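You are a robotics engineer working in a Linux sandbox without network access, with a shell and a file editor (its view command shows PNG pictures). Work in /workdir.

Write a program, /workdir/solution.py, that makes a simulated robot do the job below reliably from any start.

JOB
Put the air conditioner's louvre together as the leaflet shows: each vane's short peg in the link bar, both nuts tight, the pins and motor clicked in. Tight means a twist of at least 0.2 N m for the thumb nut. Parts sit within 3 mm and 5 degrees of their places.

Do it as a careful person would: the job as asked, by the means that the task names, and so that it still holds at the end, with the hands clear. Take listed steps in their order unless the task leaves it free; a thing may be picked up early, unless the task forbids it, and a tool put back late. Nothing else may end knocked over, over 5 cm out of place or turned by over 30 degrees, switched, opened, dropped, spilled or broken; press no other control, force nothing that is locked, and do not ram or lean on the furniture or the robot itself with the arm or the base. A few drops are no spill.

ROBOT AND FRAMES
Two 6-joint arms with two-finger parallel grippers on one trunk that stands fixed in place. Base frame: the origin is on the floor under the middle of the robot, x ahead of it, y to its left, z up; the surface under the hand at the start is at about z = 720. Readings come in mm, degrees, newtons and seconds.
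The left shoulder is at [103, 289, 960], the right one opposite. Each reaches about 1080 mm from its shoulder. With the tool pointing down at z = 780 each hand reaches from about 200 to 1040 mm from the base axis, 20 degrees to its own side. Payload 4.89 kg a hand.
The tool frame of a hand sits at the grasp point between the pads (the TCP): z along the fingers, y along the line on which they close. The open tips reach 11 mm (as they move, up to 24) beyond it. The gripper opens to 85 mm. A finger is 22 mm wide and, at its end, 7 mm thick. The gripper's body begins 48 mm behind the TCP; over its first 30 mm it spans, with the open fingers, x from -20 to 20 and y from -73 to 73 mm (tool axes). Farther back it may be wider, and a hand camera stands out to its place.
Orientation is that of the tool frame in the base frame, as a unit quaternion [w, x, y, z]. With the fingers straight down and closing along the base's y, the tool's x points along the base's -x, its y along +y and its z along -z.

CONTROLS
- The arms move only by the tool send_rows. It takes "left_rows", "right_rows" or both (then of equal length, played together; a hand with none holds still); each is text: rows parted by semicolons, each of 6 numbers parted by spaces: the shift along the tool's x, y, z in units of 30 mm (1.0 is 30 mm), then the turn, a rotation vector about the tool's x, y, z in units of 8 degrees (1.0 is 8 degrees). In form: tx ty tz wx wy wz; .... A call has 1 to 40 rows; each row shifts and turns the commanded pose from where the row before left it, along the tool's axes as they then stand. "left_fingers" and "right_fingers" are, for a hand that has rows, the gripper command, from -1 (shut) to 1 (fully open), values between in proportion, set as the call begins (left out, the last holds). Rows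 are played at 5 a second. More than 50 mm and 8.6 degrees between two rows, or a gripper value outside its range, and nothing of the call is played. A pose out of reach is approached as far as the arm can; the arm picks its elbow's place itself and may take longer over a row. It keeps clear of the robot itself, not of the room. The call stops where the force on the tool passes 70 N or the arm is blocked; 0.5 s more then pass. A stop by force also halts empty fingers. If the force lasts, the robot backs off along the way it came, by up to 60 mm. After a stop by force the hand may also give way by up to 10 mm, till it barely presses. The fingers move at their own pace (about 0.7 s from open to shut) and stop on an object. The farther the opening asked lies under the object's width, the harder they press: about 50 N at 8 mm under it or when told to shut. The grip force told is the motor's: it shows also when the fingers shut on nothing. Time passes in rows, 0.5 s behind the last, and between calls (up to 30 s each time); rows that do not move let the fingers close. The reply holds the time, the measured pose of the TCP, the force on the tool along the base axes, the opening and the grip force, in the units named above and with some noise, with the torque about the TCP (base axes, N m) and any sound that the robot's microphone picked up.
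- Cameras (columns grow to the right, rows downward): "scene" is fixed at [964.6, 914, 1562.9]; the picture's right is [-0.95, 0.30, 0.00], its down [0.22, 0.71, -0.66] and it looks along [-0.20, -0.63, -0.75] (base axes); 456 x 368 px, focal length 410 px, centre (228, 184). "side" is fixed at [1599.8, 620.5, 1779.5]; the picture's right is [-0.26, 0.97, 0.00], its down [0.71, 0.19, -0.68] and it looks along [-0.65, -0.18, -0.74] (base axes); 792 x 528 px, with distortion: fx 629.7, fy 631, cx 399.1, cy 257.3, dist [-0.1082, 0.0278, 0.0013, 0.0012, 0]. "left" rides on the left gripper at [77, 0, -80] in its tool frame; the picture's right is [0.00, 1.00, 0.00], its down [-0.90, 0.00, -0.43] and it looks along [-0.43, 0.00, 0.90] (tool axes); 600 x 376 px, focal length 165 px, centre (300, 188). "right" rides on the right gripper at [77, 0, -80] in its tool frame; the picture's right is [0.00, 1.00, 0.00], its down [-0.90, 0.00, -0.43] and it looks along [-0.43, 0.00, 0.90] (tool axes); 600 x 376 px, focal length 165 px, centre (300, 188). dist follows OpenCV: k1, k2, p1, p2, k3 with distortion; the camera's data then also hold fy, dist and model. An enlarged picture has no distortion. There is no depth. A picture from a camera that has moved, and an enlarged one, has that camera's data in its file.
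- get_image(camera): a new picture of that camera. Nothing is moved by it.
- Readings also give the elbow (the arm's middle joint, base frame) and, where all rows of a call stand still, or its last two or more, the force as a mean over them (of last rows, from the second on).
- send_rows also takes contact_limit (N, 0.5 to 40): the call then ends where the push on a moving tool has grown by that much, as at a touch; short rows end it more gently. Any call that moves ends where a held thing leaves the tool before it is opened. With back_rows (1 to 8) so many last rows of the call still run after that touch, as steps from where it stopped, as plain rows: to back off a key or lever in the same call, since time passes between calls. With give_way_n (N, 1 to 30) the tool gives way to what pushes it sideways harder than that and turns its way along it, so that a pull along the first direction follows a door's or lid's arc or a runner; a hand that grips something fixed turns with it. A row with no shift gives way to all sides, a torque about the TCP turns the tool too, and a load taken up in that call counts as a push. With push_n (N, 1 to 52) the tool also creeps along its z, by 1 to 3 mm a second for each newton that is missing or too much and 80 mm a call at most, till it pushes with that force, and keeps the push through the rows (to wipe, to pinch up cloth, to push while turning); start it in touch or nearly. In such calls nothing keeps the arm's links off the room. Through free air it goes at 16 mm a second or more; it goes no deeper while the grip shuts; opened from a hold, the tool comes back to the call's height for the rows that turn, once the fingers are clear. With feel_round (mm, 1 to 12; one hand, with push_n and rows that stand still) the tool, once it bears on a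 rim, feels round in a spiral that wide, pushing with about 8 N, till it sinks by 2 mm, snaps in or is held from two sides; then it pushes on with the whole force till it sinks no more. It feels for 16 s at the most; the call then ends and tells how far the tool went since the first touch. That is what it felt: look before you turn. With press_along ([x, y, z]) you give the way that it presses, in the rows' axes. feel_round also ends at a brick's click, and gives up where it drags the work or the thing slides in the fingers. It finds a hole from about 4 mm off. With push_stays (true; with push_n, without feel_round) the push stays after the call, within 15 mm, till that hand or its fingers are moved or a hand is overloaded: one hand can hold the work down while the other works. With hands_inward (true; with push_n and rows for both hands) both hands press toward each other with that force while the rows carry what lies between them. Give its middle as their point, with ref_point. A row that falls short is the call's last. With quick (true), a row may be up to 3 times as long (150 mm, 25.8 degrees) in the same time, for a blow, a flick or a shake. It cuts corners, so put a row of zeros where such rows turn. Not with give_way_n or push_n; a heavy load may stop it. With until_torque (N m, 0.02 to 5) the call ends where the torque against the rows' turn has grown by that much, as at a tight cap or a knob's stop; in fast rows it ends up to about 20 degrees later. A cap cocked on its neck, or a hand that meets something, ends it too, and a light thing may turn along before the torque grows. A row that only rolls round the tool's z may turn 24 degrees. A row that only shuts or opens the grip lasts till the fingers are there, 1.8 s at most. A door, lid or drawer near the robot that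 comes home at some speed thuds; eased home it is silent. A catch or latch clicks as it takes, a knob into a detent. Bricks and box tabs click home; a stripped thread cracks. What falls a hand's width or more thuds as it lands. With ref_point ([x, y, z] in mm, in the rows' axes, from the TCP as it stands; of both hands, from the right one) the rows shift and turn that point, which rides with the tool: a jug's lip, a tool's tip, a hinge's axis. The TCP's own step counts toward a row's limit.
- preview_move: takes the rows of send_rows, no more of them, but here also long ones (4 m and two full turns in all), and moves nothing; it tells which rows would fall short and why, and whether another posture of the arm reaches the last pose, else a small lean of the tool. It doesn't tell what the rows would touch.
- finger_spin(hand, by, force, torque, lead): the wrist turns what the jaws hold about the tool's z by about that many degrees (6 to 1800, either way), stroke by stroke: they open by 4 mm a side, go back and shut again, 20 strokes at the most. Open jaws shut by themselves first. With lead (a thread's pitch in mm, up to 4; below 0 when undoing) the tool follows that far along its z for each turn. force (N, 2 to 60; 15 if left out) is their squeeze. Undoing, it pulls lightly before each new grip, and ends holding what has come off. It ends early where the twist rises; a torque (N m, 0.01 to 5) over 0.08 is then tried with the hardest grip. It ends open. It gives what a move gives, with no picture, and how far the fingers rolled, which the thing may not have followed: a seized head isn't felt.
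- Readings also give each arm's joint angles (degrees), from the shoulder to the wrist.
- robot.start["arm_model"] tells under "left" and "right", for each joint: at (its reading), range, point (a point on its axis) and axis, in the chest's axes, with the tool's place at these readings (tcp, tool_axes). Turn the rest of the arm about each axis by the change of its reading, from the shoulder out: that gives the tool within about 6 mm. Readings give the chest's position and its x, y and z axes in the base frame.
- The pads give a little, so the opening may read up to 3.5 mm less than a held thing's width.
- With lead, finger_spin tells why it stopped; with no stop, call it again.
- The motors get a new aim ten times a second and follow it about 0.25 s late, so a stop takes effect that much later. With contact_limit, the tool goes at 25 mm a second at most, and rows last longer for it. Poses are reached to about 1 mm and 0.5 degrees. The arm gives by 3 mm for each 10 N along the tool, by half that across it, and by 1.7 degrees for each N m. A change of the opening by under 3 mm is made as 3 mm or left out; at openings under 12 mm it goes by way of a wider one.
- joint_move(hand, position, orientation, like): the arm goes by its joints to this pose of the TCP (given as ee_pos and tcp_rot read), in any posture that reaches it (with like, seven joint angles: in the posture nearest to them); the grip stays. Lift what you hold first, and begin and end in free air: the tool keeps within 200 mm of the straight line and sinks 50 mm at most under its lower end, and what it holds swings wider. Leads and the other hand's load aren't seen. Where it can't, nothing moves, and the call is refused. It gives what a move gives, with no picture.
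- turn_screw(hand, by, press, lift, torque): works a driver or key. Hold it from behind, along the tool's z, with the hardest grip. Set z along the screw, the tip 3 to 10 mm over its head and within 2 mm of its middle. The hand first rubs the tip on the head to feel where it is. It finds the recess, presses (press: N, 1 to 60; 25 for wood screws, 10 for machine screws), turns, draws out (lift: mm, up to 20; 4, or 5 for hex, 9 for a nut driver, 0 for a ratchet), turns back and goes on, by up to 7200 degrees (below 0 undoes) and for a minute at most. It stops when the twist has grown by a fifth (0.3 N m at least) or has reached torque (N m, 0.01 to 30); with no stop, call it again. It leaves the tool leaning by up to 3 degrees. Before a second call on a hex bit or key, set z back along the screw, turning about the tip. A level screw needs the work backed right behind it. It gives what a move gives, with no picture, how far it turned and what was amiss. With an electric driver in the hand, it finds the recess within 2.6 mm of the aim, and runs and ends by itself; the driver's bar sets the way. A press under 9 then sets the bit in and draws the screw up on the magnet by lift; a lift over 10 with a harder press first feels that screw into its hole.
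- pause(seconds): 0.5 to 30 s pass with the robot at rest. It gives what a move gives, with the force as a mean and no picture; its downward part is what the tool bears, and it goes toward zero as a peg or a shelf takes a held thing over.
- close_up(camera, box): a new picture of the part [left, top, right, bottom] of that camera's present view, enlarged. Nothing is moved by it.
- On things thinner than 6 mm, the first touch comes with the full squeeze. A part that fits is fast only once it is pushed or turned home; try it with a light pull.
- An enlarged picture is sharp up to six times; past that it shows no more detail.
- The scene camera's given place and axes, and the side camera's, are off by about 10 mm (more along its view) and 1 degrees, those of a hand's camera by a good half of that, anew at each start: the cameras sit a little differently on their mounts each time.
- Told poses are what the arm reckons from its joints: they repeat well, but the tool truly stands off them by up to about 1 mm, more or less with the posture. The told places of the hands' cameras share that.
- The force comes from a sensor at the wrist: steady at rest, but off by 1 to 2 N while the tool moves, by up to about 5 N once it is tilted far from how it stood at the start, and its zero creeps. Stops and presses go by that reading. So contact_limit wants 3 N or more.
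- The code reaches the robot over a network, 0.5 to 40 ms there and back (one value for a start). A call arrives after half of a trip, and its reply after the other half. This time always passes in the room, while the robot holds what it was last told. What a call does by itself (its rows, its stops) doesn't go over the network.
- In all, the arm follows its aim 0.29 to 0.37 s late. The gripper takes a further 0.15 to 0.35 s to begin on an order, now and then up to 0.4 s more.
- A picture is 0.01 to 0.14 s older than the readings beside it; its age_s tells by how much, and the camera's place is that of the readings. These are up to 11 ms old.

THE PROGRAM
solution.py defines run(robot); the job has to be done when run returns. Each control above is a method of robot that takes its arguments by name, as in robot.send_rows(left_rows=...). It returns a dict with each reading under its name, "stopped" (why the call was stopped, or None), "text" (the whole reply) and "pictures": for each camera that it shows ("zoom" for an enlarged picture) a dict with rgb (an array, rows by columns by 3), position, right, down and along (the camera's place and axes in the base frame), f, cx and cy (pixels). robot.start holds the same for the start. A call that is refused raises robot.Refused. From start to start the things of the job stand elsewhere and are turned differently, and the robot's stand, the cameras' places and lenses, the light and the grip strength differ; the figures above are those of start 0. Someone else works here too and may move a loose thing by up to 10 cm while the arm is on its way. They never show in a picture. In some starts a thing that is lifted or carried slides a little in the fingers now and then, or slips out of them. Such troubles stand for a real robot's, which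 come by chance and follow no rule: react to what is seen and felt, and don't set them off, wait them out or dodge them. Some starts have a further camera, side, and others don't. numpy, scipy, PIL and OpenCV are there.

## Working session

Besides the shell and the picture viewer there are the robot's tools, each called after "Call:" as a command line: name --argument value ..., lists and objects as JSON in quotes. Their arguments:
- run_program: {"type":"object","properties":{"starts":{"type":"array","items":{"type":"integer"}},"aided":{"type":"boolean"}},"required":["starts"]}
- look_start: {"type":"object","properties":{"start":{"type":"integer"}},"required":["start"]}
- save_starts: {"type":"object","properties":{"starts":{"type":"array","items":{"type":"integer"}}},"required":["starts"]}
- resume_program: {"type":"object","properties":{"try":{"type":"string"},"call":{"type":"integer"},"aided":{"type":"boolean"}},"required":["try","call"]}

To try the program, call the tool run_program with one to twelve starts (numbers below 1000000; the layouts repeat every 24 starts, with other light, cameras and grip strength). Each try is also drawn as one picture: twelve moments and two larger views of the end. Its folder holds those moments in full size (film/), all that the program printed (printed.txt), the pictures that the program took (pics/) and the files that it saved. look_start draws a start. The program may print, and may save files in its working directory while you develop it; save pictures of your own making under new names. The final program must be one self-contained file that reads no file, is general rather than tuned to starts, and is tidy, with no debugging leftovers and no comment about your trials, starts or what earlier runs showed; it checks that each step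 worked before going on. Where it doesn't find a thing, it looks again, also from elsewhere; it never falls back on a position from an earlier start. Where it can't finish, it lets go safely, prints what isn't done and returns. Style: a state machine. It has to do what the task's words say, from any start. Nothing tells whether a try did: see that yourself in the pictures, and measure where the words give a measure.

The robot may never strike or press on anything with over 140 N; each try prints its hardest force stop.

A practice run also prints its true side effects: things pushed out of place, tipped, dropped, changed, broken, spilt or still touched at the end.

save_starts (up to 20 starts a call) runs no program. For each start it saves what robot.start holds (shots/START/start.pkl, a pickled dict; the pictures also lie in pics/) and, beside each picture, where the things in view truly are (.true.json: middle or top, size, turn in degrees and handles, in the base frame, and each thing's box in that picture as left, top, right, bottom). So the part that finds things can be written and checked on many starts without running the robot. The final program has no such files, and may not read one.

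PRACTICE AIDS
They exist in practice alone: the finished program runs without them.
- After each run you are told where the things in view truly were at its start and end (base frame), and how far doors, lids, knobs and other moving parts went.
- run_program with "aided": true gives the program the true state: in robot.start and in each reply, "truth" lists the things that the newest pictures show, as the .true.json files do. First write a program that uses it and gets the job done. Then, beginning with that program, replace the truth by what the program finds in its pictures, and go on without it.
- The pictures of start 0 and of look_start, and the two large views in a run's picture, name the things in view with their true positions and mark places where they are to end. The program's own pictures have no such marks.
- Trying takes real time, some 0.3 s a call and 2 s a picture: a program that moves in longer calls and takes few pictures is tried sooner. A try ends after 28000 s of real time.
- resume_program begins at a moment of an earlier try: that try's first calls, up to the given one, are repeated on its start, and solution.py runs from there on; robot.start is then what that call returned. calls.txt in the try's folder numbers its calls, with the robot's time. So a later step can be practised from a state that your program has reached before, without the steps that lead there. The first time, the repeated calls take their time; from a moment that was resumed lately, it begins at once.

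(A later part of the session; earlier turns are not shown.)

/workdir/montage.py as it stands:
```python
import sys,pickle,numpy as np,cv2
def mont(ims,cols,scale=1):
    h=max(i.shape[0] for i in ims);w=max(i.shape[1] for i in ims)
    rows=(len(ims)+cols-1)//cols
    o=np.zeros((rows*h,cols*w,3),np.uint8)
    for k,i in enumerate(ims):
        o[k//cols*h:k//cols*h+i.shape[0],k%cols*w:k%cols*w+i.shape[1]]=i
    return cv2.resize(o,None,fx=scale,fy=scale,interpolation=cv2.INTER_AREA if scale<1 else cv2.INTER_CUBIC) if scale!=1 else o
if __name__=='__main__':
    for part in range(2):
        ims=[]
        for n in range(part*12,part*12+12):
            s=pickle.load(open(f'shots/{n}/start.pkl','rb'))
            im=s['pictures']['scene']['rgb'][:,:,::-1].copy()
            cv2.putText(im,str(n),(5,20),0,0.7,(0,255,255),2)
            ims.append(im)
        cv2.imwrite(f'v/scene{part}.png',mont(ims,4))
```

```bash
cd /workdir && cat src/40_arm.py src/45_grasps.py src/50_planning.py
```

```text
# ---------------------------------------------------------------- hands and arms

OPEN = 85.0
PAD_WIDTH, PAD_LENGTH, PAD_THICKNESS, PAD_SKIN = 21.8, 37.3, 6.75, 1.65
CAMERA_MOUNT = Pose([76.7, 0, -79.7], Rotation.from_rotvec([-19.95, -19.95, 88.38], degrees=True).as_matrix())
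CAMERA_SIZE, CAMERA_FOCUS, SHARPEST_ZOOM = np.array([600, 376]), 165.2, 6.0

UPPER_ARM, FOREARM, WRIST_OFFSET, WRIST_LINK, TOOL_LENGTH = 425.0, 392.0, 134.0, 100.0, 242.0
RIGHT_BASE = np.array([60.0, -420.0, 960.0])
JOINT_RANGES = np.array([[-100, 115], [-60, 110], [10, 160], [-60, 265], [12, 165], [-172, 172]], float)


def fingertip(width):
    """How far the tips reach beyond the TCP at this opening; the fingers swing on 57 mm links."""
    return np.sqrt(57.15 ** 2 - (width / 2 - 5.7) ** 2) - 32.35


@functools.lru_cache(None)
def hand_shape(width):
    """The gripper at an opening: its solids, and the edges of the pads that its own camera sees."""
    hand, tip, side = Shape(grain=2.5), fingertip(width), PAD_WIDTH / 2
    root = tip - PAD_LENGTH
    for sign in (-1, 1):
        inner, skin, outer = sign * (width / 2 + np.array([0, PAD_SKIN, PAD_THICKNESS]))
        for x, near, far, back, front in ((side, 0, PAD_THICKNESS, root, tip), (7, 3, 13.5, root, tip - 5.5),
                                          (14, 0.5, 34, root - 21, root - 1)):
            ys = sorted(sign * (width / 2 + np.array([near, far])))
            hand.solid([-x, ys[0], back], [x, ys[1], front])
        ys = sorted(sign * np.array([width / 4 + 3, max(62, width / 2 + 32)]))
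        hand.solid([-20, ys[0], -85], [20, ys[1], root - 19])
        hand.line([side, skin, root + 1], [side, skin, tip - 5], EX, EX, 2, -sign * EY)
        hand.line([side, outer, root + 1], [side, outer, tip - 5], EX, EX, 2)
        hand.line([-side, inner, root + 1], [-side, inner, tip - 5], -sign * EY, -sign * EY, 2, sign * EY)
        hand.line([5 - side, inner, tip], [side - 5, inner, tip], EZ, -sign * EY, 1, sign * EY)
        hand.line([side, skin + sign / 2, root], [side, outer - sign / 2, root], EX, EX, 0.7, -EZ)
    hand.solid([-18, -30, -90], [18, 30, -48])
    hand.solid([-42, -42, -175], [42, 42, -88])
    hand.solid([-64, -18, -122], [-32, 18, -63])
    hand.solid([40, -10, -126], [80, 10, -100])
    hand.solid([84, -18, -116], [104, 18, -72])
    hand.solid([64, -18, -116], [90, 18, -90])
    return hand


@functools.lru_cache(None)
def hand_balls(width, margin=0.0):
    """Balls that fill the gripper, and points round its pads when these are that much wider and longer."""
    side, tip = PAD_WIDTH / 2 + margin, fingertip(width) + margin
    ys = np.outer([-1, 1], [width / 2, width / 2 + PAD_THICKNESS]).ravel()
    points = np.vstack([grid([-side, side], ys, np.arange(tip, tip - PAD_LENGTH, -2.5), [0]),
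                        grid(np.linspace(-side, side, 10), ys, [tip], [0])])
    return np.vstack([hand_shape(width).balls, points])


def viewpoint(target, camera_bearing, distance, lean=0.0, above_axis=12.0):
    """The tool pose whose camera sees the target from that distance, well above the fingers.

    The line of sight is lean degrees off the vertical, pointing toward the camera's bearing."""
    across = heading(camera_bearing - 90)
    sight = turn(across, lean) @ -EZ
    along = turn(across, -above_axis) @ sight
    camera = Pose(target - distance * sight, axes_from(along, np.cross(along, across)))
    return camera @ CAMERA_MOUNT.inverse()


class Arm:
    """One arm with its gripper and camera. The left arm is the mirror image of the right one."""

    def __init__(self, robot, name, readings):
        self.robot, self.name, self.readings = robot, name, readings
        self.mirror = np.array([1.0, -1.0 if name == "left" else 1.0, 1.0])
        self.base = RIGHT_BASE * self.mirror
        self.mount = CAMERA_MOUNT
        self.aim = self.pose                    # the commanded pose, from which the next rows start
        self.load, self.grasp = None, None      # the held part's kind, and how it is held

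    # readings

    def read(self, key):
        return np.array(self.readings[f"{self.name}_{key}"], float)

    @property
    def pose(self):
        return Pose(self.read("ee_pos"), Rotation.from_quat(np.roll(self.read("tcp_rot"), -1)).as_matrix())

    @property
    def joints(self):
        return np.delete(self.read("joint angles"), 2)

    @property
    def width(self):
        return float(self.read("grip_width"))

    @property
    def hand(self):
        return hand_shape(round(self.width * 2) / 2)

    @property
    def load_pose(self):
        return self.pose @ self.grasp.pose.inverse()

    # kinematics

    def solve(self, pose):
        """The joint angles that give this tool pose with the elbow up, or None."""
        x, z = pose.x * self.mirror, pose.z * self.mirror
        wrist = pose.p * self.mirror - RIGHT_BASE - TOOL_LENGTH * z
        radius = np.hypot(*wrist[:2])
        if radius < 2 * WRIST_OFFSET:
            return None
        swing = np.arctan2(wrist[1], wrist[0]) - np.arcsin(WRIST_OFFSET / radius)
        cos, sin = np.cos(swing), np.sin(swing)
        ahead, aside = z[0] * cos + z[1] * sin, z[1] * cos - z[0] * sin
        pitch = np.arctan2(-ahead, -z[2])
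        out = wrist[0] * cos + wrist[1] * sin - WRIST_LINK * np.cos(pitch)
        up = wrist[2] + WRIST_LINK * np.sin(pitch)
        bend = (out ** 2 + up ** 2 - UPPER_ARM ** 2 - FOREARM ** 2) / (2 * UPPER_ARM * FOREARM)
        if abs(bend) > 1:
            return None
        elbow = np.arccos(bend)
        shoulder = np.arctan2(out, up) - np.arctan2(FOREARM * np.sin(elbow), UPPER_ARM + FOREARM * bend)
        inward = np.array([-cos * np.cos(pitch), -sin * np.cos(pitch), np.sin(pitch)])
        roll = np.arctan2(z @ np.cross(inward, x), x @ inward)
        joints = np.degrees([swing, shoulder, elbow, shoulder + elbow - pitch, np.arccos(np.clip(aside, -1, 1)), roll])
        return joints if np.all((joints > JOINT_RANGES[:, 0]) & (joints < JOINT_RANGES[:, 1])) else None

    def reaches(self, pose, back):
        """Whether the tool gets to that pose, and to where it is when shifted by back."""
        joints = [self.solve(pose), self.solve(pose.shifted(back))]
        return all(angles is not None for angles in joints) and np.abs(joints[0] - joints[1]).max() < 60

    def posture(self, joints):
        """The tool's pose at these joint angles, and balls along the links."""
        swing, shoulder, elbow, wrist_bend, wrist_turn, roll = joints
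        ahead, aside = heading(swing), heading(swing + 90)
        upper, fore, link = (ahead * np.sin(a) + EZ * np.cos(a) for a in
                             np.radians([shoulder, shoulder + elbow, shoulder + elbow - wrist_bend + 90]))
        at_elbow = RIGHT_BASE + UPPER_ARM * upper
        at_forearm = at_elbow + FOREARM * fore
        at_bend = at_forearm + WRIST_OFFSET * aside
        wrist = at_bend + WRIST_LINK * link
        z = turn(link, -wrist_turn) @ aside
        x = turn(z, roll) @ -link
        links = ((at_elbow, at_elbow + 140 * aside, 65), (at_elbow, at_forearm, 50),
                 (at_forearm - 20 * aside, at_bend, 46), (at_bend - 15 * link, wrist, 46),
                 (wrist - 15 * z, wrist + 90 * z, 44))
        balls = [[*(a + (b - a) * share) * self.mirror, radius] for a, b, radius in links
                 for share in np.linspace(0, 1, int(np.linalg.norm(b - a) / radius) + 2)]
        x, z = x * self.mirror, z * self.mirror
        return Pose(wrist * self.mirror + TOOL_LENGTH * z, np.column_stack([x, np.cross(z, x), z])), np.array(balls)

    def balls(self, joints, width=None, loaded=True):
        """Balls that fill the links, the hand and its load."""
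        pose, links = self.posture(joints)
        groups = [links, placed((self.hand if width is None else hand_shape(width)).balls, pose)]
        if loaded and self.load:
            groups.append(placed(self.load.shape.balls, pose @ self.grasp.pose.inverse()))
        return np.vstack(groups)

    # calls

    def call(self, control, **arguments):
        reply = getattr(self.robot, control)(**arguments)
        if "clock" in reply:
            self.readings.update(reply)
        return reply

    def send(self, twists, width=None, **options):
        """Plays twists (mm, radians) as rows; gives why the robot stopped early, or None."""
        rows = [" ".join(f"{v:.5f}" for v in twist / np.repeat([30, np.radians(8)], 3)) for twist in twists]
        if width is not None:
            options[f"{self.name}_fingers"] = float(np.clip(2 * width / OPEN - 1, -1, 1))
        for first in range(0, len(rows), 40):
            stopped = self.call("send_rows", **{f"{self.name}_rows": ";".join(rows[first:first + 40])},
                                **options)["stopped"]
            if stopped:
                return stopped
        return None

    def follow(self, poses, rest=0, **options):
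        """Plays the poses as rows. The arm stands a little off its aim at random, so the aim is averaged."""
        poses = [self.aim, *poses]
        stopped = self.send([a.twist_to(b) for a, b in zip(poses, poses[1:])] + [np.zeros(6)] * rest, **options)
        lost = stopped or max(poses[-1].gap_to(self.pose)) > 1.8
        self.aim = self.pose if lost else poses[-1].toward(self.pose, 0.25)
        return stopped

    def straight(self, goal, step=ROW_SHIFT, **options):
        distance, angle = self.aim.gap_to(goal)
        count = int(max(distance / step, angle / ROW_TURN)) + 1
        return self.follow([self.aim.toward(goal, (i + 1) / count) for i in range(count)], **options)

    def shift(self, by, step=ROW_SHIFT, **options):
        return self.straight(self.aim.shifted(by), step, **options)

    def arrive(self, goal, step=25.0):
        """Goes straight to the goal through free air, and makes sure that it is there."""
        for _ in range(3):
            if self.straight(goal, step, rest=1):
                raise Setback(f"the {self.name} hand met something")
            if self.pose.gap_to(goal)[0] < 1.2:
                return
        if self.pose.gap_to(goal)[0] > 2:
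            raise Setback(f"the {self.name} hand falls short")

    def feel_toward(self, goal, step=3.0, limit=TOUCH):
        """Goes gently toward the goal till the hand touches something; gives the distance that is left."""
        return self.pose.gap_to(goal)[0] if self.straight(goal, step, contact_limit=limit) else 0.0

    def grip(self, width):
        self.send([np.zeros(6)] * 4, width=width)

    # pictures

    def take_picture(self, box, screens=()):
        picture = self.call("close_up", camera=self.name, box=[float(v) for v in box])["pictures"]["zoom"]
        told = axes_from(picture["along"], picture["down"])
        tool = Pose(self.pose.p, told @ CAMERA_MOUNT.R.T)
        return View(picture, tool @ self.mount, tool, [(self.hand, tool), *screens])

    def look_at(self, points, screens=()):
        """A picture that is enlarged as far as it still shows all these points."""
        seen = (self.pose @ self.mount).local(points)
        pixels = np.clip(CAMERA_SIZE / 2 + CAMERA_FOCUS * seen[:, :2] / np.maximum(seen[:, 2:], 1), 0, CAMERA_SIZE)
        half = CAMERA_SIZE / 2 * max((np.ptp(pixels, axis=0) / CAMERA_SIZE).max(), 1 / SHARPEST_ZOOM)
        middle = np.clip((pixels.min(0) + pixels.max(0)) / 2, half, CAMERA_SIZE - half)
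        return self.take_picture(np.clip([middle - half, middle + half], 0, CAMERA_SIZE).ravel(), screens)

    def calibrate(self):
        """Finds how the camera truly sits on the hand from pictures of the open fingers; gives the support."""
        views = [self.take_picture(box) for box in ([170, 190, 270, 310], [330, 190, 430, 310])]
        for view in views:
            view.camera, view.screens = Pose(), []
        hand, nominal = hand_shape(OPEN + 0.2), CAMERA_MOUNT.inverse()
        shifts = grid(np.arange(-15, 15.1, 0.75), np.arange(-15, 15.1, 0.75), np.arange(-24, 24.1, 1.5))
        scores = sum(view.agreement(hand, nominal, shifts, 2) for view in views)
        tool, quality = fit(hand, nominal.shifted(shifts[scores.argmax()]), views,
                            (1, 1, 0.7, 0.7, 0.5, 0.4, 0.3, 0.3, 0.3), (30, 30, 30, 4, 4, 4))
        self.mount = tool.inverse()
        return quality


# ---------------------------------------------------------------- ways to hold a part

class Grip:
    """A stretch of a part that the pads can close on.

    It runs from low to high along the z axis of the pose at, and is gripped across that pose's y axis,
    or from any side if it is round. The cost tells how much less sure it is than the part's best grip."""

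    def __init__(self, low, high, width, is_round=True, cost=0.0, at=Pose()):
        self.low, self.high, self.width, self.is_round, self.cost, self.at = low, high, width, is_round, cost, at


ON_BLADE = Pose([0, sum(BLADE) / 2, 0])
BLADE_WIDTH = BLADE[1] - BLADE[0]
LENGTHWISE = turn(EY, 90)

# The first grip of each part is the one by which it is fitted.
GRIPS = {
    VANE: [Grip(84, 111, BLADE_WIDTH, False, 4, ON_BLADE), Grip(111, 122, 14.9), Grip(-13.7, 0, 6.8, cost=4),
           Grip(12, 37, BLADE_WIDTH, False, 2, ON_BLADE), Grip(44, 69, BLADE_WIDTH, False, 3, ON_BLADE)],
    PIN: [Grip(0, 12, 14.0), Grip(-16.5, 0, 5.8)],
    MOTOR: [Grip(0, 19, 28.0), Grip(-16.5, 0, 5.8, cost=2)],
    NUT: [Grip(8, 20, 27.4), Grip(0, 8, 15.8)],
    LINK: [Grip(4, 17.5, 41.6, False, 0, Pose(R=turn(EZ, 90))),
           *(Grip(x - 12, x + 12, 12.0, False, 8, Pose([0, 0, -3], LENGTHWISE)) for x in (-50, 50))],
    RAIL: [Grip(x - 12, x + 12, 34.0, False, abs(x) / 5, Pose([0, 0, 6], LENGTHWISE)) for x in (0, -40, 40)],
}
MARGINS = (6.5, 3.5)        # how far from the part each open finger passes: with room, and in a tight place
BACK_OFF = 50.0             # the straight way to and from a grasp
STEEPEST_LEAN = 55.0


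class Grasp:
    """The tool's pose in the frame of a part that it holds by one of its grips."""

    def __init__(self, grip, pose, cost=0.0):
        self.grip, self.width, self.pose, self.cost = grip, grip.width, pose, cost

    tips = property(lambda self: self.pose(fingertip(self.width) * EZ))

    def flipped(self):
        return Grasp(self.grip, self.pose @ Pose(R=turn(EZ, 180)), self.cost)

    def fits(self, kind):
        """Whether the pads touch the part only where they are meant to."""
        return gap_to_shapes(hand_balls(self.width + 1.2, 1.5), [(kind.shape, self.pose.inverse())], 1) > 0.1


@functools.lru_cache(None)
def pad_places(grip, slant):
    """Where the pads can lie on the grip when the tool is slant degrees off its axis: poses and costs, best first."""
    axes = turn(EY, slant) @ np.diag([-1.0, 1, -1])
    middle, length = (grip.low + grip.high) / 2 * EZ, grip.high - grip.low
    line = np.outer(np.linspace(-0.5, 0.5, 21) * length, axes[2])
    deepest = length / 2 - 1.7 if slant % 180 == 0 else 14
    offsets = grid(np.arange(-13.5, 14, 1.5), [0], np.arange(deepest, -6, -1.5))        # of the middle of the tips
    on_pad = line - offsets[:, None]
    inside = np.minimum(PAD_WIDTH / 2 - np.abs(on_pad[..., 0]), -on_pad[..., 2])
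    shares = np.clip((inside - 1) / 3, 0, 1).mean(1)
    costs = grip.cost + 14 * (1 - shares) + 0.1 * np.abs(offsets[:, 0]) + 0.15 * np.abs(offsets[:, 2] - 9)
    return [(Pose(middle + axes @ (offsets[i] - fingertip(grip.width) * EZ), axes), costs[i])
            for i in np.argsort(costs) if shares[i] > 0.35]


def grasps_on(grip, slant, side, extra=0.0):
    """The grasps with that slant, from that side of the grip's axis (degrees round it)."""
    at = grip.at @ Pose(R=turn(EZ, side))
    return (Grasp(grip, at @ pose, cost + extra) for pose, cost in pad_places(grip, slant))


@functools.lru_cache(None)
def standard_grasps(kind):
    """A choice of grasps for a part in free air, best first."""
    grasps = []
    for grip, slant in itertools.product(GRIPS[kind], (0, 45, 90, 135, 180)):
        for side in range(0, 360 if slant % 180 else 180, 30 if grip.is_round else 180):
            grasp = next((grasp for grasp in grasps_on(grip, slant, side) if grasp.fits(kind)), None)
            grasps += [grasp, grasp.flipped()] if grasp else []
    return sorted(grasps, key=lambda grasp: grasp.cost)


def is_for_fitting(kind, grasp):
    """Whether the tool holds the part from straight above, by its first grip."""
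    return grasp.grip is GRIPS[kind][0] and angle_between(grasp.pose.z, -EZ) < 12


def pick_grasps(thing):
    """For each way for the tool to come from above, the grasps that keep the pads off the table, best first."""
    for grip in GRIPS[thing.kind]:
        up = (thing.pose @ grip.at).R[2]
        sides = (0, 180)
        if grip.is_round:
            sides = bearing(up) + (np.arange(0, 360, 15) if abs(up[2]) > 0.85 else np.array([0, -12, 12, -25, 25]))
        corners = grid([-PAD_WIDTH / 2, PAD_WIDTH / 2], np.array([-1, 1]) * (grip.width / 2 + 10), [fingertip(grip.width)])
        for slant, side in itertools.product(range(0, 181, 15), sides):
            axes = thing.pose.R @ grip.at.R @ turn(EZ, side) @ turn(EY, slant)
            lean, roll = angle_between(axes[:, 2], EZ), abs(angle_between(axes[:, 1], EZ) - 90)
            if lean < STEEPEST_LEAN and (slant % 180 or (side - sides[0]) % 360 < 179):
                grasps = [grasp for grasp in grasps_on(grip, slant, side, 0.12 * lean + 0.2 * roll)
                          if thing.pose(grasp.pose(corners))[:, 2].min() > TABLE + 0.5]
                yield from [grasps] if grasps else []


def hands_gap(giving, taking):
    """The least gap between two hands while one takes a part from the other."""
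    gaps = []
    for moving, still in ((taking, giving), (giving, taking)):
        body = [(hand_shape(round(still.width)), still.pose)]
        width = round(moving.width)
        for opening, back in ((width, 0), *((width + 2 * MARGINS[0], back) for back in (0, 20, BACK_OFF))):
            gaps.append(gap_to_shapes(placed(hand_balls(opening), moving.pose.shifted(-back * moving.pose.z)), body, 10))
            if gaps[-1] < 0:
                return gaps[-1]
    return min(gaps)


def next_grasps(kind, grasp, passes, lasts):
    """The grasps by which the other hand can take the part over, so that so many passes end in one of the lasts."""
    for least, most in ((4, np.inf), (1.5, 4)):
        for taking in standard_grasps(kind) if passes > 1 and lasts else lasts:
            if least < hands_gap(grasp, taking) <= most:
                if passes == 1 or any(next_grasps(kind, taking, passes - 1, lasts)):
                    yield taking


# ---------------------------------------------------------------- ways through the room

ROOM = 25.0     # the gap that is kept on the way


def sweep(arm, start, end):
    """Joint angles from start to end, a row apart."""
    if np.abs(end - start).max() < 0.01:
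        return []
    poses = [arm.posture(joints)[0] for joints in np.linspace(start, end, 7)]
    pace = max((np.array(a.gap_to(b)) / [ROW_SHIFT, ROW_TURN]).max() for a, b in zip(poses, poses[1:]))
    return list(np.linspace(start, end, int(6.2 * pace) + 2)[1:])


def route(arm, end, clearance):
    """Tool poses that lead to these joint angles, over what stands in the way; None if there is no way."""
    start, raising = arm.joints, np.array([0, -1, 0, -1, 0, 0])
    needed = min(ROOM, clearance(start) - 2, clearance(end) - 2)
    for first, last in sorted(itertools.product((0, 4, 9, 16, 26), repeat=2), key=sum):
        stops = [start, start + first * raising, end + last * raising, end]
        if all(JOINT_RANGES[3, 0] - 5 < stop[3] for stop in stops):
            way = [joints for a, b in zip(stops, stops[1:]) for joints in sweep(arm, a, b)]
            if all(clearance(joints) >= needed for joints in way):
                return [arm.posture(joints)[0] for joints in way]
    return None
```

```bash
cd /workdir && cat src/55_cell.py src/60_plans.py src/65_skills.py
```

```text
# ---------------------------------------------------------------- the work place

RASTER = ((420, -280), (720, -260), (420, 60), (720, 100), (990, 200), (1000, 560), (720, 470), (440, 420))
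PARKED = np.array([-28.0, -19.0, 127.0, 108.0, 90.0])
SHELF = Shape()
SHELF.solid([540, -1500, 1410], [2000, 1500, 1500])
BACKGROUND = Shape()        # the room that is left to the leaflet, behind the trays
for depth, height in ((60, 110), (110, 200), (160, 270)):
    BACKGROUND.solid([depth, -420, 0], [600, 420, height])


class Cell:
    """The two arms, and what they know of the things on the table."""

    def __init__(self, robot):
        readings = dict(robot.start)
        self.arms = Arm(robot, "left", readings), Arm(robot, "right", readings)
        self.things = []            # what lies on the table
        self.fitted = []            # what is in the frame, with poses in the frame
        self.surroundings = [(SHELF, Pose())]
        self.surveys = 0

    def other(self, arm):
        return self.arms[arm is self.arms[0]]

    def nearest_arm(self, place):
        return min(self.arms, key=lambda arm: np.linalg.norm(place - arm.base))

    def all_of(self, kind):
        return [thing for thing in self.things if thing.kind is kind]

    @property
    def frame(self):
        return self.all_of(FRAME)[0]

    def assembly(self):
        return [(part.kind.shape, self.frame.pose @ part.pose) for part in self.fitted]

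    def screens(self):
        return [thing.body for thing in self.all_of(FRAME)] + self.assembly()

    def missing(self, kind):
        """How many things of that kind have to be lying on the table."""
        return kind.count - [*(part.kind for part in self.fitted), *(arm.load for arm in self.arms)].count(kind)

    def bodies(self, without=None):
        return [thing.body for thing in self.things if thing is not without] + self.assembly() + self.surroundings

    # moving

    def clearance(self, arm, joints, alone=False):
        balls = arm.balls(joints)
        gap = min(gap_to_shapes(balls, self.bodies()), height_over_table(balls))
        other = self.other(arm)
        return gap if alone else min(gap, gap_between(balls, other.balls(other.joints)))

    def go(self, arm, joints, width=None):
        way = route(arm, joints, functools.partial(self.clearance, arm))
        if way is None:
            raise Setback(f"the {arm.name} arm has no clear way")
        if way and (arm.follow(way, 1, width=width) or arm.pose.gap_to(way[-1])[0] > 8):
            raise Setback(f"the {arm.name} arm did not arrive")

    def park(self, arm):
        if np.abs(arm.joints[:5] - PARKED).max() > 3:
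            self.go(arm, np.r_[PARKED, np.clip(arm.joints[5], -160, 160)])

    def travel(self, arm, pose, width=None):
        """Takes the tool to that pose, after getting an empty other hand out of the way."""
        joints = arm.solve(pose)
        if joints is None:
            raise Setback(f"the {arm.name} arm does not reach")
        if self.other(arm).load is None:
            self.park(self.other(arm))
        self.go(arm, joints, width)

    # looking

    def vantage(self, arm, target, distance, earlier=None):
        """A tool pose from which the camera sees the target: from above, or 30 degrees off an earlier view."""
        options = []
        for lean, camera_bearing in itertools.product((-25, -12, 0, 12, 25, 38), range(self.surveys * 7, 360, 20)):
            pose = viewpoint(target, camera_bearing, distance, lean, 16)
            joints, eye = arm.solve(pose), pose(CAMERA_MOUNT.p)
            if joints is not None:
                cost = abs(lean)
                if earlier:
                    cost = 0.3 * cost + abs(angle_between(eye - target, earlier.camera.p - target) - 30)
                options.append((cost + 0.06 * np.abs(joints - arm.joints).max(), joints, pose, eye))
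        options.sort(key=lambda option: option[0] + 30 * any(
            shape.hides(at.local(option[3]), at.local(target[None] + 30 * EZ), 12)[0] for shape, at in self.screens()))
        for _, joints, pose, _ in options:
            if self.clearance(arm, joints, alone=True) > ROOM:
                return pose
        raise Setback("there is no place to look from")

    def view_of(self, arm, target, radius, distance, earlier=None):
        self.travel(arm, self.vantage(arm, target, distance, earlier))
        camera = arm.pose @ arm.mount
        return arm.look_at(target + radius * np.array([camera.y, -camera.y]), self.screens())

    def survey(self):
        """Looks over the whole table, each time from other places."""
        side = -1 if self.surveys % 3 == 2 else 1
        places = [np.array([x, side * y, PLAN_LEVEL]) + 45 * heading(140 * self.surveys) * min(self.surveys, 1)
                  for x, y in RASTER]
        views = [self.view_of(self.nearest_arm(place), place, 225, 400) for place in places]
        self.surveys += 1
        middle, size = [720, 130 * side], [1000, 1250]
        for view in views:
            view.screens[1:] = self.assembly()
        fixtures = distinct(guesses(dict.fromkeys(FIXTURES, 5), plan_view(views, middle, size, 2.5), views))
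        self.things = [thing for kind in FIXTURES for thing in [thing for thing in fixtures if thing.kind is kind][:1]]
        if len(self.things) < len(FIXTURES):
            raise Setback("the frame and its two trays are not all in sight")
        self.surroundings[1:] = [(BACKGROUND, self.far_side())]
        for view in views:
            view.screens[1:] = self.screens()
        kinds = {kind: 4 * self.missing(kind) + 4 for kind in PARTS if self.missing(kind)}
        self.note(distinct(guesses(kinds, plan_view(views, middle, size, 1.5), views)))
        return views

    def far_side(self):
        """A pose on the line behind the trays, with x pointing away from the robot."""
        first, second = (self.all_of(kind)[0].pose for kind in (PARTS_TRAY, VANE_TRAY))
        away = unit(sum(tray.x * np.sign(tray.x @ (tray.p - self.frame.pose.p / 2)) for tray in (first, second)))
        depth = max((tray.p - self.frame.pose.p) @ away for tray in (first, second)) + TRAY_LENGTH / 2
        return Pose(self.frame.pose.p - BASE_HEIGHT * EZ + depth * away, axes_from(EZ, np.cross(EZ, away)))

    def note(self, parts):
        """Takes the surest of these as the parts on the table, no more of each kind than there are."""
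        self.things = [thing for thing in self.things if not thing.kind.loose]
        for kind in PARTS:
            self.things += [part for part in parts if part.kind is kind][:self.missing(kind)]

    def inspect(self, target):
        """Looks closely at a place from two sides; gives the parts there."""
        arm = self.nearest_arm(target)
        views = [self.view_of(arm, target, 100, 270)]
        views.append(self.view_of(arm, target, 100, 270, views[0]))

        def shown(thing):
            places = thing.pose(evenly(thing.kind.shape.balls[:, :3], 30))
            return min(view.shows(places, thing.body).mean() for view in views)

        for thing in self.things:
            if not thing.kind.loose and shown(thing) > 0.25:
                again = refit(thing.kind, thing.pose, views)
                thing.pose = again.pose if again.support > DOUBTFUL else thing.pose
        parts = [thing for thing in self.things if thing.kind.loose]
        kinds = {kind: min(self.missing(kind), 5) + 3 for kind in PARTS if self.missing(kind)}
        found = guesses(kinds, plan_view(views, target, [280, 280], 0.8), views)
        found += [refit(part.kind, part.pose, views) for part in parts if shown(part) > 0.3]
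        whole = [part for part in found if shown(part) > 0.7]
        for part in found:
            part.support *= 1 if part in whole else 0.7
        self.note(distinct(found + [part for part in parts if shown(part) <= 0.7]))
        return [part for part in whole if part in self.things], views


# ---------------------------------------------------------------- choosing grasps and places

ROUND = (NUT, PIN, MOTOR)
CLEAR_OF_FRAME = {LINK: 40, VANE: 160, RAIL: 45, NUT: 35, PIN: 45, MOTOR: 45}       # heights over a part's place


def seats(cell, arm, kind, grasp, place):
    """The poses in the frame, all alike to the part's place, at which this arm can fit it with this grasp."""
    if not is_for_fitting(kind, grasp):
        return []
    spins = [0] if kind is VANE else np.array([0, 180]) + (90 - bearing(grasp.pose.y)) * (kind in ROUND)
    poses = [place @ Pose(R=turn(EZ, spin)) for spin in spins]
    return [pose for pose in poses if arm.reaches(cell.frame.pose @ pose @ grasp.pose, CLEAR_OF_FRAME[kind] * EZ)]


def fitting_grasps(cell, arm, kind, place):
    return [grasp for grasp in standard_grasps(kind) if seats(cell, arm, kind, grasp, place)]


class Pick:
    """How a thing is to be picked up."""

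    def __init__(self, thing, arm, grasp, opening, cost):
        self.thing, self.arm, self.grasp, self.opening, self.cost = thing, arm, grasp, opening, cost


def is_covered(cell, thing):
    balls = placed(thing.kind.shape.balls, thing.pose)
    others = [other.body for other in cell.things if other.kind.loose and other is not thing]
    return any(gap_to_shapes(balls + [0, 0, rise, 0], others, 1) < -0.5 for rise in (6, 9, 12, 15, 18, 24))


def room_for_fingers(tool, width, bodies):
    """What the lack of room between the bodies costs, and the opening with which the fingers get in best."""
    options = [(np.inf, 0)]
    for margin in MARGINS:
        opening = round(width + 2 * margin)
        balls = placed(np.vstack([hand_balls(opening), hand_balls(round(width))]), tool)
        below = min(gap_to_shapes(balls, bodies, 2), height_over_table(balls))
        if below > 0.5:
            beside = gap_to_shapes(balls + [0, 0, 2.5, 0], bodies, 3)
            options.append((4 * (3 - beside) + 2 * (2 - below) + MARGINS[0] - margin, opening))
    return min(options)


def roomiest(thing, arm, grasps, bodies):
    """The best pick by one of these grasps, which all have the same direction; None if none has room."""
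    best = None
    for grasp in itertools.islice((grasp for grasp in grasps if grasp.fits(thing.kind)), 14):
        if best and grasp.cost >= best.cost:
            break
        lack, opening = room_for_fingers(thing.pose @ grasp.pose, grasp.width, bodies)
        if grasp.cost + lack < (best.cost if best else np.inf):
            best = Pick(thing, arm, grasp, opening, grasp.cost + lack)
    return best


def best_pick(cell, things, place):
    """The surest way to pick up one of these things of a kind for that place, or just to move it; None if none."""
    kind, options = things[0].kind, []
    lasts = {arm: fitting_grasps(cell, arm, kind, place) if place else [] for arm in cell.arms}
    for thing in things:
        burden = 25 * is_covered(cell, thing) + 30 * (1 - thing.support)
        for grasps, flip, arm in itertools.product(pick_grasps(thing), (False, True), cell.arms):
            grasps = [grasp.flipped() for grasp in grasps] if flip else grasps
            tool = thing.pose @ grasps[0].pose
            if arm.reaches(tool, -BACK_OFF * tool.z):
                ready = not place or seats(cell, arm, kind, grasps[0], place)
                for passes in [0] if ready else [n for n, fitter in ((1, cell.other(arm)), (2, arm)) if lasts[fitter]]:
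                    cost = burden + 5 * passes + 0.02 * np.linalg.norm(tool.p - arm.base)
                    options.append((cost + grasps[0].cost, cost, thing, arm, grasps, passes))
    picks = []
    for least, cost, thing, arm, grasps, passes in sorted(options, key=lambda option: option[0]):
        if picks and (least >= min(pick.cost for pick in picks) or len(picks) > 7):
            break
        bodies = cell.bodies(without=thing)
        pick = roomiest(thing, arm, grasps, bodies)
        tool = pick and thing.pose @ pick.grasp.pose
        if (pick and arm.reaches(tool, -BACK_OFF * tool.z)
                and gap_to_shapes(arm.posture(arm.solve(tool))[1], bodies, 20) > 15
                and (not passes or any(next_grasps(kind, pick.grasp, passes, lasts[cell.other(arm) if passes == 1 else arm])))):
            pick.cost += cost
            picks.append(pick)
    return min(picks, key=lambda pick: pick.cost, default=None)


def station(cell, giver, taking):
    """The pose, low over a tray, at which the giver can hand its load to the other hand; None if there is none."""
    grasps = {giver: giver.grasp, cell.other(giver): taking}
    left, right = (grasps[arm].pose for arm in cell.arms)
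    axes = axes_from(left.z - right.z, left.z + right.z + 0.2 * left.x)
    middle, bodies = (left.p + right.p) / 2, cell.bodies()
    tray = cell.all_of(PARTS_TRAY)[0].pose.p
    inward = unit(np.array([600, 0, TABLE]) - tray)
    options = grid((0, 70, 140, 240, -70), (0, -70, 70), (90, 120, 150, 190, 240), (0, -20, 20, -40, 40),
                   (0, -20, 20), range(-180, 180, 30))
    for along, aside, height, swing, slope, roll in options[np.argsort(np.abs(options) @ [.15, .3, .3, .25, .3, .1])]:
        rotation = axes_from(turn(heading(swing), slope) @ heading(swing - 90), -EZ) @ turn(EZ, roll) @ axes.T
        pose = Pose(tray + along * inward + aside * np.cross(EZ, inward) + height * EZ - rotation @ middle, rotation)
        groups = []
        for arm, grasp in grasps.items():
            tool = pose @ grasp.pose
            if not arm.reaches(tool, -BACK_OFF * tool.z):
                break
            balls = arm.balls(arm.solve(tool))
            if height_over_table(balls) < 55 or gap_to_shapes(balls, bodies, 30) < ROOM:
                break
            groups.append((balls, arm.posture(arm.solve(tool))[1]))
        else:
            if min(gap_between(groups[0][0], groups[1][1]), gap_between(groups[0][1], groups[1][0])) > 30:
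                return pose
    return None


def next_pass(cell, giver, place):
    """The grasp by which the other hand takes the load on its way to that place, and the load's pose meanwhile."""
    for passes, fitter in ((1, cell.other(giver)), (2, giver)):
        lasts = fitting_grasps(cell, fitter, giver.load, place)
        for taking in itertools.islice(next_grasps(giver.load, giver.grasp, passes, lasts), 4):
            pose = station(cell, giver, taking)
            if pose:
                return taking, pose
    raise Setback(f"the {giver.load.name} cannot be passed on as it is held")


# ---------------------------------------------------------------- picking up and passing on

FINE = (3, 2.2, 1.5, 1, 0.8, 0.6, 0.5, 0.4)     # how far edges are looked for, round by round
IN_HAND = (4, 0.5, 4, 5, 10, 5)
SQUEEZE = {VANE: 6, LINK: 6, RAIL: 8, NUT: 10, PIN: 10, MOTOR: 10}      # by how much the opening asked is too small


def corners_of(shape, pose, margin=6):
    """Points that a picture has to take in to show the whole body."""
    balls = placed(evenly(shape.balls, 60), pose)
    return (balls[:, None, :3] + (balls[:, 3:, None] + margin) * np.vstack([np.eye(3), -np.eye(3)])).reshape(-1, 3)


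def check_hold(arm):
    if not -3.5 < arm.width - arm.grasp.width < 2.5:
        raise Setback(f"the {arm.load.name} is not in the {arm.name} hand as it should be")


def measure_load(arm, view):
    """Finds from a picture of the hand's own camera how the load sits in the fingers."""
    check_hold(arm)
    shape, pads = arm.load.shape, view.tool.shifted(18 * view.tool.z)
    expected = view.tool @ arm.grasp.pose.inverse()
    pose, quality = fit(shape, expected, [view], FINE, IN_HAND, pads)
    if quality < SURE:
        shifts = grid(np.arange(-12, 12.1, 1), [0], np.arange(-6, 12.1, 1)) @ pads.R.T
        rolls = (-20, 0, 20) if arm.load is VANE and arm.grasp.grip.is_round else (0,)
        starts = []
        for pitch, roll in itertools.product(np.arange(-30, 31, 2.5), rolls):
            start = pads @ Pose(R=turn(EY, pitch)) @ pads.inverse() @ expected @ Pose(R=turn(EZ, roll))
            scores = view.agreement(shape, start, shifts, 3)
            starts.append((scores.max(), start.shifted(shifts[scores.argmax()])))
        others = [fit(shape, start, [view], FINE, IN_HAND, pads)
                  for _, start in sorted(starts, key=lambda entry: -entry[0])[:3]]
        pose, quality = max((pose, quality), *others, key=lambda entry: entry[1])
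    if quality < DOUBTFUL:
        raise Setback(f"the {arm.load.name} is not seen in the {arm.name} hand")
    arm.grasp = Grasp(arm.grasp.grip, pose.inverse() @ view.tool)


def look_at_load(arm):
    measure_load(arm, arm.look_at(corners_of(arm.load.shape, arm.load_pose)))


def close_on(arm, kind, grasp, goal):
    """Goes the last of the way to a grasp, stopping at a touch, and shuts the fingers."""
    arm.arrive(goal.shifted(-24 * goal.z))
    left = arm.feel_toward(goal, 2.5)
    if left > 3.5:
        arm.shift(-BACK_OFF * goal.z)
        raise Setback(f"the fingers met something on their way to the {kind.name}")
    if left:
        arm.shift(-1.0 * goal.z)
    arm.grip(grasp.width - SQUEEZE[kind])


def pick_up(cell, pick):
    thing, arm, grasp = pick.thing, pick.arm, pick.grasp
    goal = thing.pose @ grasp.pose
    cell.travel(arm, goal.shifted(-BACK_OFF * goal.z), pick.opening)
    view = arm.look_at(corners_of(*thing.body), cell.bodies(without=thing))
    pose, quality = fit(thing.kind.shape, thing.pose, [view], FINE[1:], (1, 1, 0.4, 2, 2, 2), Pose(goal.p))
    if quality < 0.6 * thing.support:
        raise Setback(f"the {thing.kind.name} is no longer where it was seen")
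    close_on(arm, thing.kind, grasp, goal.shifted(pose(grasp.tips) - thing.pose(grasp.tips)))
    cell.things.remove(thing)
    arm.load, arm.grasp = thing.kind, Grasp(grasp.grip, pose.inverse() @ arm.pose)
    check_hold(arm)
    if arm.shift(20 * EZ, 5) or arm.shift(45 * EZ, 15):
        raise Setback(f"the {thing.kind.name} does not come up")
    look_at_load(arm)


def hand_over(cell, giver, place):
    """Passes the load to the other hand, which it gives back."""
    taker, kind = cell.other(giver), giver.load
    taking, pose = next_pass(cell, giver, place)
    opening = taking.width + 2 * MARGINS[0]
    cell.travel(giver, pose @ giver.grasp.pose)
    check_hold(giver)
    goal = giver.load_pose @ taking.pose
    cell.travel(taker, goal.shifted(-BACK_OFF * goal.z), opening)
    view = taker.look_at(corners_of(kind.shape, giver.load_pose), [(giver.hand, giver.pose)])
    pose, quality = fit(kind.shape, giver.load_pose, [view], FINE, (1, 1, 1, 1.5, 1.5, 1.5), giver.pose)
    if quality < DOUBTFUL:
        raise Setback(f"the {kind.name} is not seen where the {giver.name} hand holds it")
    close_on(taker, kind, taking, pose @ taking.pose)
    taker.load, taker.grasp = kind, Grasp(taking.grip, pose.inverse() @ taker.pose)
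    check_hold(taker)
    giver.grip(giver.grasp.width + 2 * MARGINS[0])
    giver.load = None
    giver.shift(-BACK_OFF * giver.pose.z, 12)
    cell.park(giver)
    look_at_load(taker)
    return taker


# ---------------------------------------------------------------- fitting

ENTRY = {LINK: CHANNEL_DEPTH, VANE: 16, RAIL: 22, NUT: 12, PIN: SHANK, MOTOR: SHANK}      # height at the first touch


def measure_frame(cell, view, near):
    """Renews the frame's pose from what the picture shows of it, or of the rail on it, round the pose near."""
    guide = next((part for part in cell.fitted if part.kind is RAIL), Thing(FRAME, Pose()))
    pose, quality = fit(guide.kind.shape, cell.frame.pose @ guide.pose, [view], FINE, (3, 3, 0.5, 0.03, 0.03, 1), near)
    if quality < DOUBTFUL:
        raise Setback(f"the {guide.kind.name} is not where it was")
    cell.frame.pose = Pose(pose.p, turn(EZ, bearing(pose.x))) @ Pose(guide.pose.p, turn(EZ, bearing(guide.pose.x))).inverse()


def lookout(cell, arm, seat):
    """Where the load hangs, from its seat, while the camera sees it and the seat: over it, or else beside it."""
    frame, height = cell.frame.pose, ENTRY[arm.load] + 7
    for aside in (0, -65, 70) if arm.load is VANE else ():
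        offset = aside * frame.y + (height + 12 * bool(aside)) * EZ
        tool = (frame @ seat @ arm.grasp.pose).shifted(offset)
        marks = (frame @ seat).p + np.array([8 * EZ, offset])
        if arm.reaches(tool, 130 * EZ) and not any(
                shape.hides(at.local(tool(CAMERA_MOUNT.p)), at.local(marks), 2).any() for shape, at in cell.screens()):
            return offset
    return height * EZ


def line_up(cell, arm, place):
    """Brings the load to just over its place; gives the pose in which it is to end."""
    kind = arm.load
    seat = min(seats(cell, arm, kind, arm.grasp, place),
               key=lambda pose: abs(arm.solve(cell.frame.pose @ pose @ arm.grasp.pose)[5]))
    low = lookout(cell, arm, seat)
    cell.travel(arm, (cell.frame.pose @ seat @ arm.grasp.pose).shifted([*low[:2], CLEAR_OF_FRAME[kind]]))
    for offset in (low, (ENTRY[kind] + 2) * EZ):
        target = cell.frame.pose @ seat
        region = np.vstack([corners_of(kind.shape, arm.load_pose), corners_of(kind.shape, target, 35)])
        view = arm.look_at(region, cell.screens())
        measure_load(arm, view)
        view.screens.append((kind.shape, arm.load_pose))
        measure_frame(cell, view, target)
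        target = cell.frame.pose @ seat
        arm.arrive((target @ arm.grasp.pose).shifted(offset))
    return target
```

```bash
cd /workdir && cat dev/lib2.py dev/e9.py f.py m.py; ls runs; tail -30 runs/016_start36/log.txt
```

```text
import pickle,time,os,sys
np.set_printoptions(precision=2,suppress=True,linewidth=170,legacy='1.25')
DATA=[]; ROBOT=[None]; NFIT=[0]; T0=time.time()
def keep(v,tag,**k):
    DATA.append(dict(tag=tag,rgb=v.rgb.astype(np.uint8),f=v.f,cx=v.centre[0]+.5,cy=v.centre[1]+.5,cam=(v.camera.p,v.camera.R),tool=(v.tool.p,v.tool.R),w=k.pop('w',85),**k)); return v
def save(name='data.pkl'): pickle.dump(DATA,open(name,'wb'))
LOG=open('log.txt','a',buffering=1)
def log(*a): print('[%d]'%NCALL[0],*a,file=LOG)
NCALL=[0]
KINDS={k.name:k for k in FIXTURES+PARTS}; SHAPES={id(k.shape):k.name for k in FIXTURES+PARTS}
_call=Arm.call
def _logged(self,control,**k):
    r=_call(self,control,**k); NCALL[0]+=1
    if control!='close_up':
        rows=k.get(self.name+'_rows',''); opts={a:b for a,b in k.items() if not a.endswith('_rows')}
        log(self.name[0],control[:6],rows.count(';')+1,opts or '',self.pose.p,'w%.1f'%self.width,'F',self.read('ft_force'),'STOP '+str(r['stopped'])[11:75] if r.get('stopped') else '',
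            ' | '.join(l for l in r['text'].split('\n') if not l.startswith(('left','right','chest','clock','stopped in'))),'T',self.read('wrist_torque') if control!='send_rows' or 'until_torque' in k else '')
    return r
Arm.call=_logged
_fit=fit
def fit(shape,start,views,reaches,slack,anchor=None):
    pose,q=_fit(shape,start,views,reaches,slack,anchor); who=sys._getframe(1).f_code.co_name
    if who not in('refit','calibrate'):
        NFIT[0]+=1; a=anchor or start; tw=(a.inverse()@pose@start.inverse()@a); tw=Pose().twist_to(tw)
        log('   fit#%d'%NFIT[0],who,SHAPES.get(id(shape)),'q%.2f'%q,'d',tw[:3],np.degrees(tw[3:]))
        v=views[-1]; im=(255*(v.rgb[:,:,::-1]/255.)**.7).astype(np.uint8)
        for r in v.match(shape,pose,0.5):
            ok=r[8]>0.1 and abs(r[6])<0.35+0.8*r[7]
            cv2.circle(im,tuple(int(x) for x in np.round(v.project(r[:3])*8)),7,(0,255,0) if ok else (0,0,255),-1,cv2.LINE_AA,3)
        cv2.putText(im,'%d %s %.2f'%(NFIT[0],who,q),(5,15),0,0.5,(0,255,255),1)
        os.makedirs('fits',exist_ok=True); cv2.imwrite('fits/%03d.jpg'%NFIT[0],im)
    return pose,q
def desc(k,g): return 'grip%d slant %d tips %s'%(GRIPS[k].index(g.grip),angle_between(g.pose.z,-EZ),np.round(g.tips,1))
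def store(c,name):
    T=lambda L:[(t.kind.name,t.pose.p,t.pose.R,t.support) for t in L]
    pickle.dump(dict(call=NCALL[0],things=T(c.things),fitted=T(c.fitted),surveys=c.surveys,arms=[((a.mount.p,a.mount.R),a.load and (a.load.name,GRIPS[a.load].index(a.grasp.grip),a.grasp.pose.p,a.grasp.pose.R)) for a in c.arms]),open('state_%d.pkl'%NCALL[0],'wb'))
    log('=== state',NCALL[0],name)
def restore(c,path):
    d=pickle.load(open(path,'rb')); T=lambda L:[Thing(KINDS[a],Pose(p,R),s) for a,p,R,s in L]
    NCALL[0]=d['call']; c.things=T(d['things']); c.fitted=T(d['fitted']); c.surveys=d['surveys']; c.surroundings[1:]=[(BACKGROUND,c.far_side())]
    for a,(m,l) in zip(c.arms,d['arms']):
        a.mount=Pose(*m)
        if l: a.load=KINDS[l[0]]; a.grasp=Grasp(GRIPS[a.load][l[1]],Pose(l[2],l[3]))
def run(robot):
    try: main(robot)
    except Exception as e:
        import traceback; tb=traceback.extract_tb(e.__traceback__); m=('CRASH',repr(e),' < '.join(f'{f.name}:{f.lineno}' for f in tb[::-1][:6])); print(*m); log(*m)
    finally:
        log('wall %.0f cpu %.0f'%(time.time()-T0,time.process_time()))
        if DATA: save()
PL={LINK:Pose([0,18,-2]),RAIL:Pose([0,0,124])}
def fetch(c,kind,place):
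    for t in sorted(c.all_of(kind),key=lambda t:np.linalg.norm(t.middle-c.nearest_arm(t.middle).base)-500*t.support):
        P,_=c.inspect(t.middle); P=[p for p in P if p.kind is kind]
        p=P and best_pick(c,P,place)
        log('inspected',t.middle,len(P),bool(p))
        if p: break
    log('pick',p.arm.name,desc(kind,p.grasp),p.opening,p.cost,p.thing.middle)
    pick_up(c,p); a=p.arm; store(c,'picked')
    while not seats(c,a,kind,a.grasp,place):
        a=hand_over(c,a,place); log('passed',desc(kind,a.grasp)); store(c,'passed')
    return a
def put(c,a,place,extra=3):
    kind=a.load; target=line_up(c,a,place); store(c,'lined up'); log('off',target.local(a.load_pose.p))
    a.feel_toward((target@a.grasp.pose).shifted(-extra*EZ),2,12); log('height left',target.local(a.load_pose.p))
    if target.local(a.load_pose.p)[2]>3:
        a.send([np.zeros(6)]*2,push_n=10,feel_round=3); a.aim=a.pose; log('height left',target.local(a.load_pose.p))
    a.grip(a.width+10); a.load=None; c.fitted.append(Thing(kind,place)); a.shift(50*EZ,10)
    v=a.look_at(corners_of(kind.shape,target,30),c.screens()); fit(kind.shape,target,[v],FINE,(2,2,2,2,2,3)); a.shift(60*EZ); store(c,'fitted')
def nut(c,x):
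    place=Pose([x,0,134]); a=fetch(c,NUT,place); target=line_up(c,a,place); store(c,'lined up')
    a.feel_toward((target@a.grasp.pose),1.5,5); log('height left',target.local(a.load_pose.p))
    for i in range(5):
        r=a.call('finger_spin',hand=a.name,by=1080,lead=1.0,torque=0.3,force=20); a.aim=a.pose; log('height left',target.local(a.load_pose.p))
        if 'twist' in r['text']: break
    a.load=None; c.fitted.append(Thing(NUT,place)); a.grip(45); a.shift(40*EZ,10)
    v=a.look_at(corners_of(NUT.shape,target,30)); fit(NUT.shape,target,[v],FINE,(2,2,3,2,2,3)); measure_frame(c,v,target); a.shift(40*EZ); store(c,'fitted')
def pin(c,kind,x):
    place=Pose([x,0,134]); a=fetch(c,kind,place); target=line_up(c,a,place); store(c,'lined up')
    for lim in (8,20,35):
        a.feel_toward((target@a.grasp.pose).shifted(-8*EZ),1.5,lim); log('height left',target.local(a.load_pose.p))
        if target.local(a.load_pose.p)[2]<0.5: break
    a.grip(a.width+10); a.load=None; c.fitted.append(Thing(kind,place)); a.shift(30*EZ,10)
    v=a.look_at(corners_of(kind.shape,target,20),c.screens()); fit(kind.shape,target,[v],FINE,(.5,.5,3,2,2,3))
    a.grip(0); a.shift(-12*EZ); a.send([np.zeros(6)]*10,push_n=45); a.aim=a.pose; log('tips over rail',a.pose.p[2]-fingertip(0)-target.p[2]); a.shift(30*EZ,10,width=30)
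    v=a.look_at(corners_of(kind.shape,target,20),c.screens()); fit(kind.shape,target,[v],FINE,(.5,.5,3,2,2,3)); a.shift(40*EZ); store(c,'fitted')
def main(robot):
    c=Cell(robot); restore(c,'/workdir/runs/015_start36/state_154.pkl')
    put(c,fetch(c,RAIL,PL[RAIL]),PL[RAIL])
    nut(c,137); pin(c,PIN,HOLES[1]); pin(c,MOTOR,0); nut(c,-137)
import sys,glob
from montage import *
run=sorted(glob.glob('runs/*'))[-1] if sys.argv[1]=='-' else glob.glob('runs/'+sys.argv[1]+'*')[0]
ids=[i for p in sys.argv[2].split(',') for i in (range(int(p.split('-')[0]),int(p.split('-')[1])+1) if '-' in p else [int(p)])]
ims=[cv2.imread(run+'/fits/%03d.jpg'%i) for i in ids]; ims=[i for i in ims if i is not None]
cv2.imwrite('v/a.png',mont(ims,int(sys.argv[3]) if len(sys.argv)>3 else 3,float(sys.argv[4]) if len(sys.argv)>4 else .8))
import sys,glob
from montage import *
run=sorted(glob.glob('runs/*'))[-1] if sys.argv[1]=='-' else sys.argv[1]
fs=[f for f in sorted(glob.glob(run+'/pics/*.png')) if '/000_' not in f]
sel=eval('fs['+sys.argv[2]+']') if len(sys.argv)>2 and ':' in sys.argv[2] else ([fs[int(i)] for i in sys.argv[2].split(',')] if len(sys.argv)>2 else fs)
g=float(sys.argv[5]) if len(sys.argv)>5 else 0.7
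ims=[]
for f in sel:
    im=(255*(cv2.imread(f)/255.)**g).astype(np.uint8); cv2.putText(im,f.split('/')[-1][:-4],(5,15),0,0.5,(0,255,255),1); ims.append(im)
print(len(fs))
cv2.imwrite('v/a.png',mont(ims,int(sys.argv[3]) if len(sys.argv)>3 else 3,float(sys.argv[4]) if len(sys.argv)>4 else 1))
003_start0
004_start0
005_start0
006_start0
007_start0
008_start0
009_start0
010_start24
010_start25
010_start26
010_start27
010_start28
010_start29
010_start30
010_start31
010_start32
010_start33
010_start34
010_start35
011_start36
011_start37
011_start38
011_start39
011_start40
011_start41
011_start42
011_start43
011_start44
011_start45
011_start46
011_start47
012_start36
013_start36
014_start36
015_start36
016_start36
[155] l send_r 9  [586.1  98.7 919.3] w48.7 F [-0.2 -0.3  0.5]   T 
[157] l send_r 5  [581.9  17.7 928.6] w48.7 F [ 0.7  0.1 -0.4]   T 
[158] inspected [583.12  37.36 739.98] 1 True
[158] pick left grip0 slant 0 tips [ 0.  -0.  -3.5] 47 18.856898552687902 [582.9   37.45 741.17]
[159] l send_r 19 {'left_fingers': 0.10588235294117654} [582.7  36.4 806. ] w48.7 F [ 0.2 -0.2  0.1]   T 
[160]    fit#1 pick_up top rail q1.00 d [ 0.23 -0.24 -0.44] [0.13 0.45 0.05]
[161] l send_r 3  [582.7  36.8 780.2] w48.7 F [ 0.  -0.5  0.6]   T 
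[162] l send_r 10 {'contact_limit': 4.0} [582.9  37.2 756.3] w48.7 F [ 0.3 -0.3  0.4]   T 
[163] l send_r 4 {'left_fingers': -0.388235294117647} [583.   37.2 756.3] w34.1 F [ 0.4 -0.5  0.4]   T 
[164] l send_r 5  [582.8  37.3 776.2] w34.1 F [-0.3 -0.7 -1.3]   T 
[165] l send_r 4  [582.6  37.3 820.2] w34.1 F [ 0.2 -0.2 -0.9]   T 
[166]    fit#2 measure_load top rail q0.99 d [-0.26  0.13  0.61] [ 1.03 -0.22  0.06]
[166] === state 166 picked
[167] l send_r 11  [769.8 234.9 933.7] w34.1 F [ 0.3 -0.4 -0.5]   T 
[168]    fit#3 measure_load top rail q0.91 d [-0.15  0.    0.25] [-0.34 -0.06 -0.05]
[168]    fit#4 measure_frame frame q0.00 d [ 0.  0. -0.] [ 0.  0. -0.]
[168] CRASH Setback('the frame is not where it was') measure_frame:1547 < line_up:1577 < put:1645 < main:1670 < run:1626
[168] wall 196 cpu 3
```

```bash
cd /workdir && python3 f.py 016 1-4 2 1
```

```text
(no output)
```

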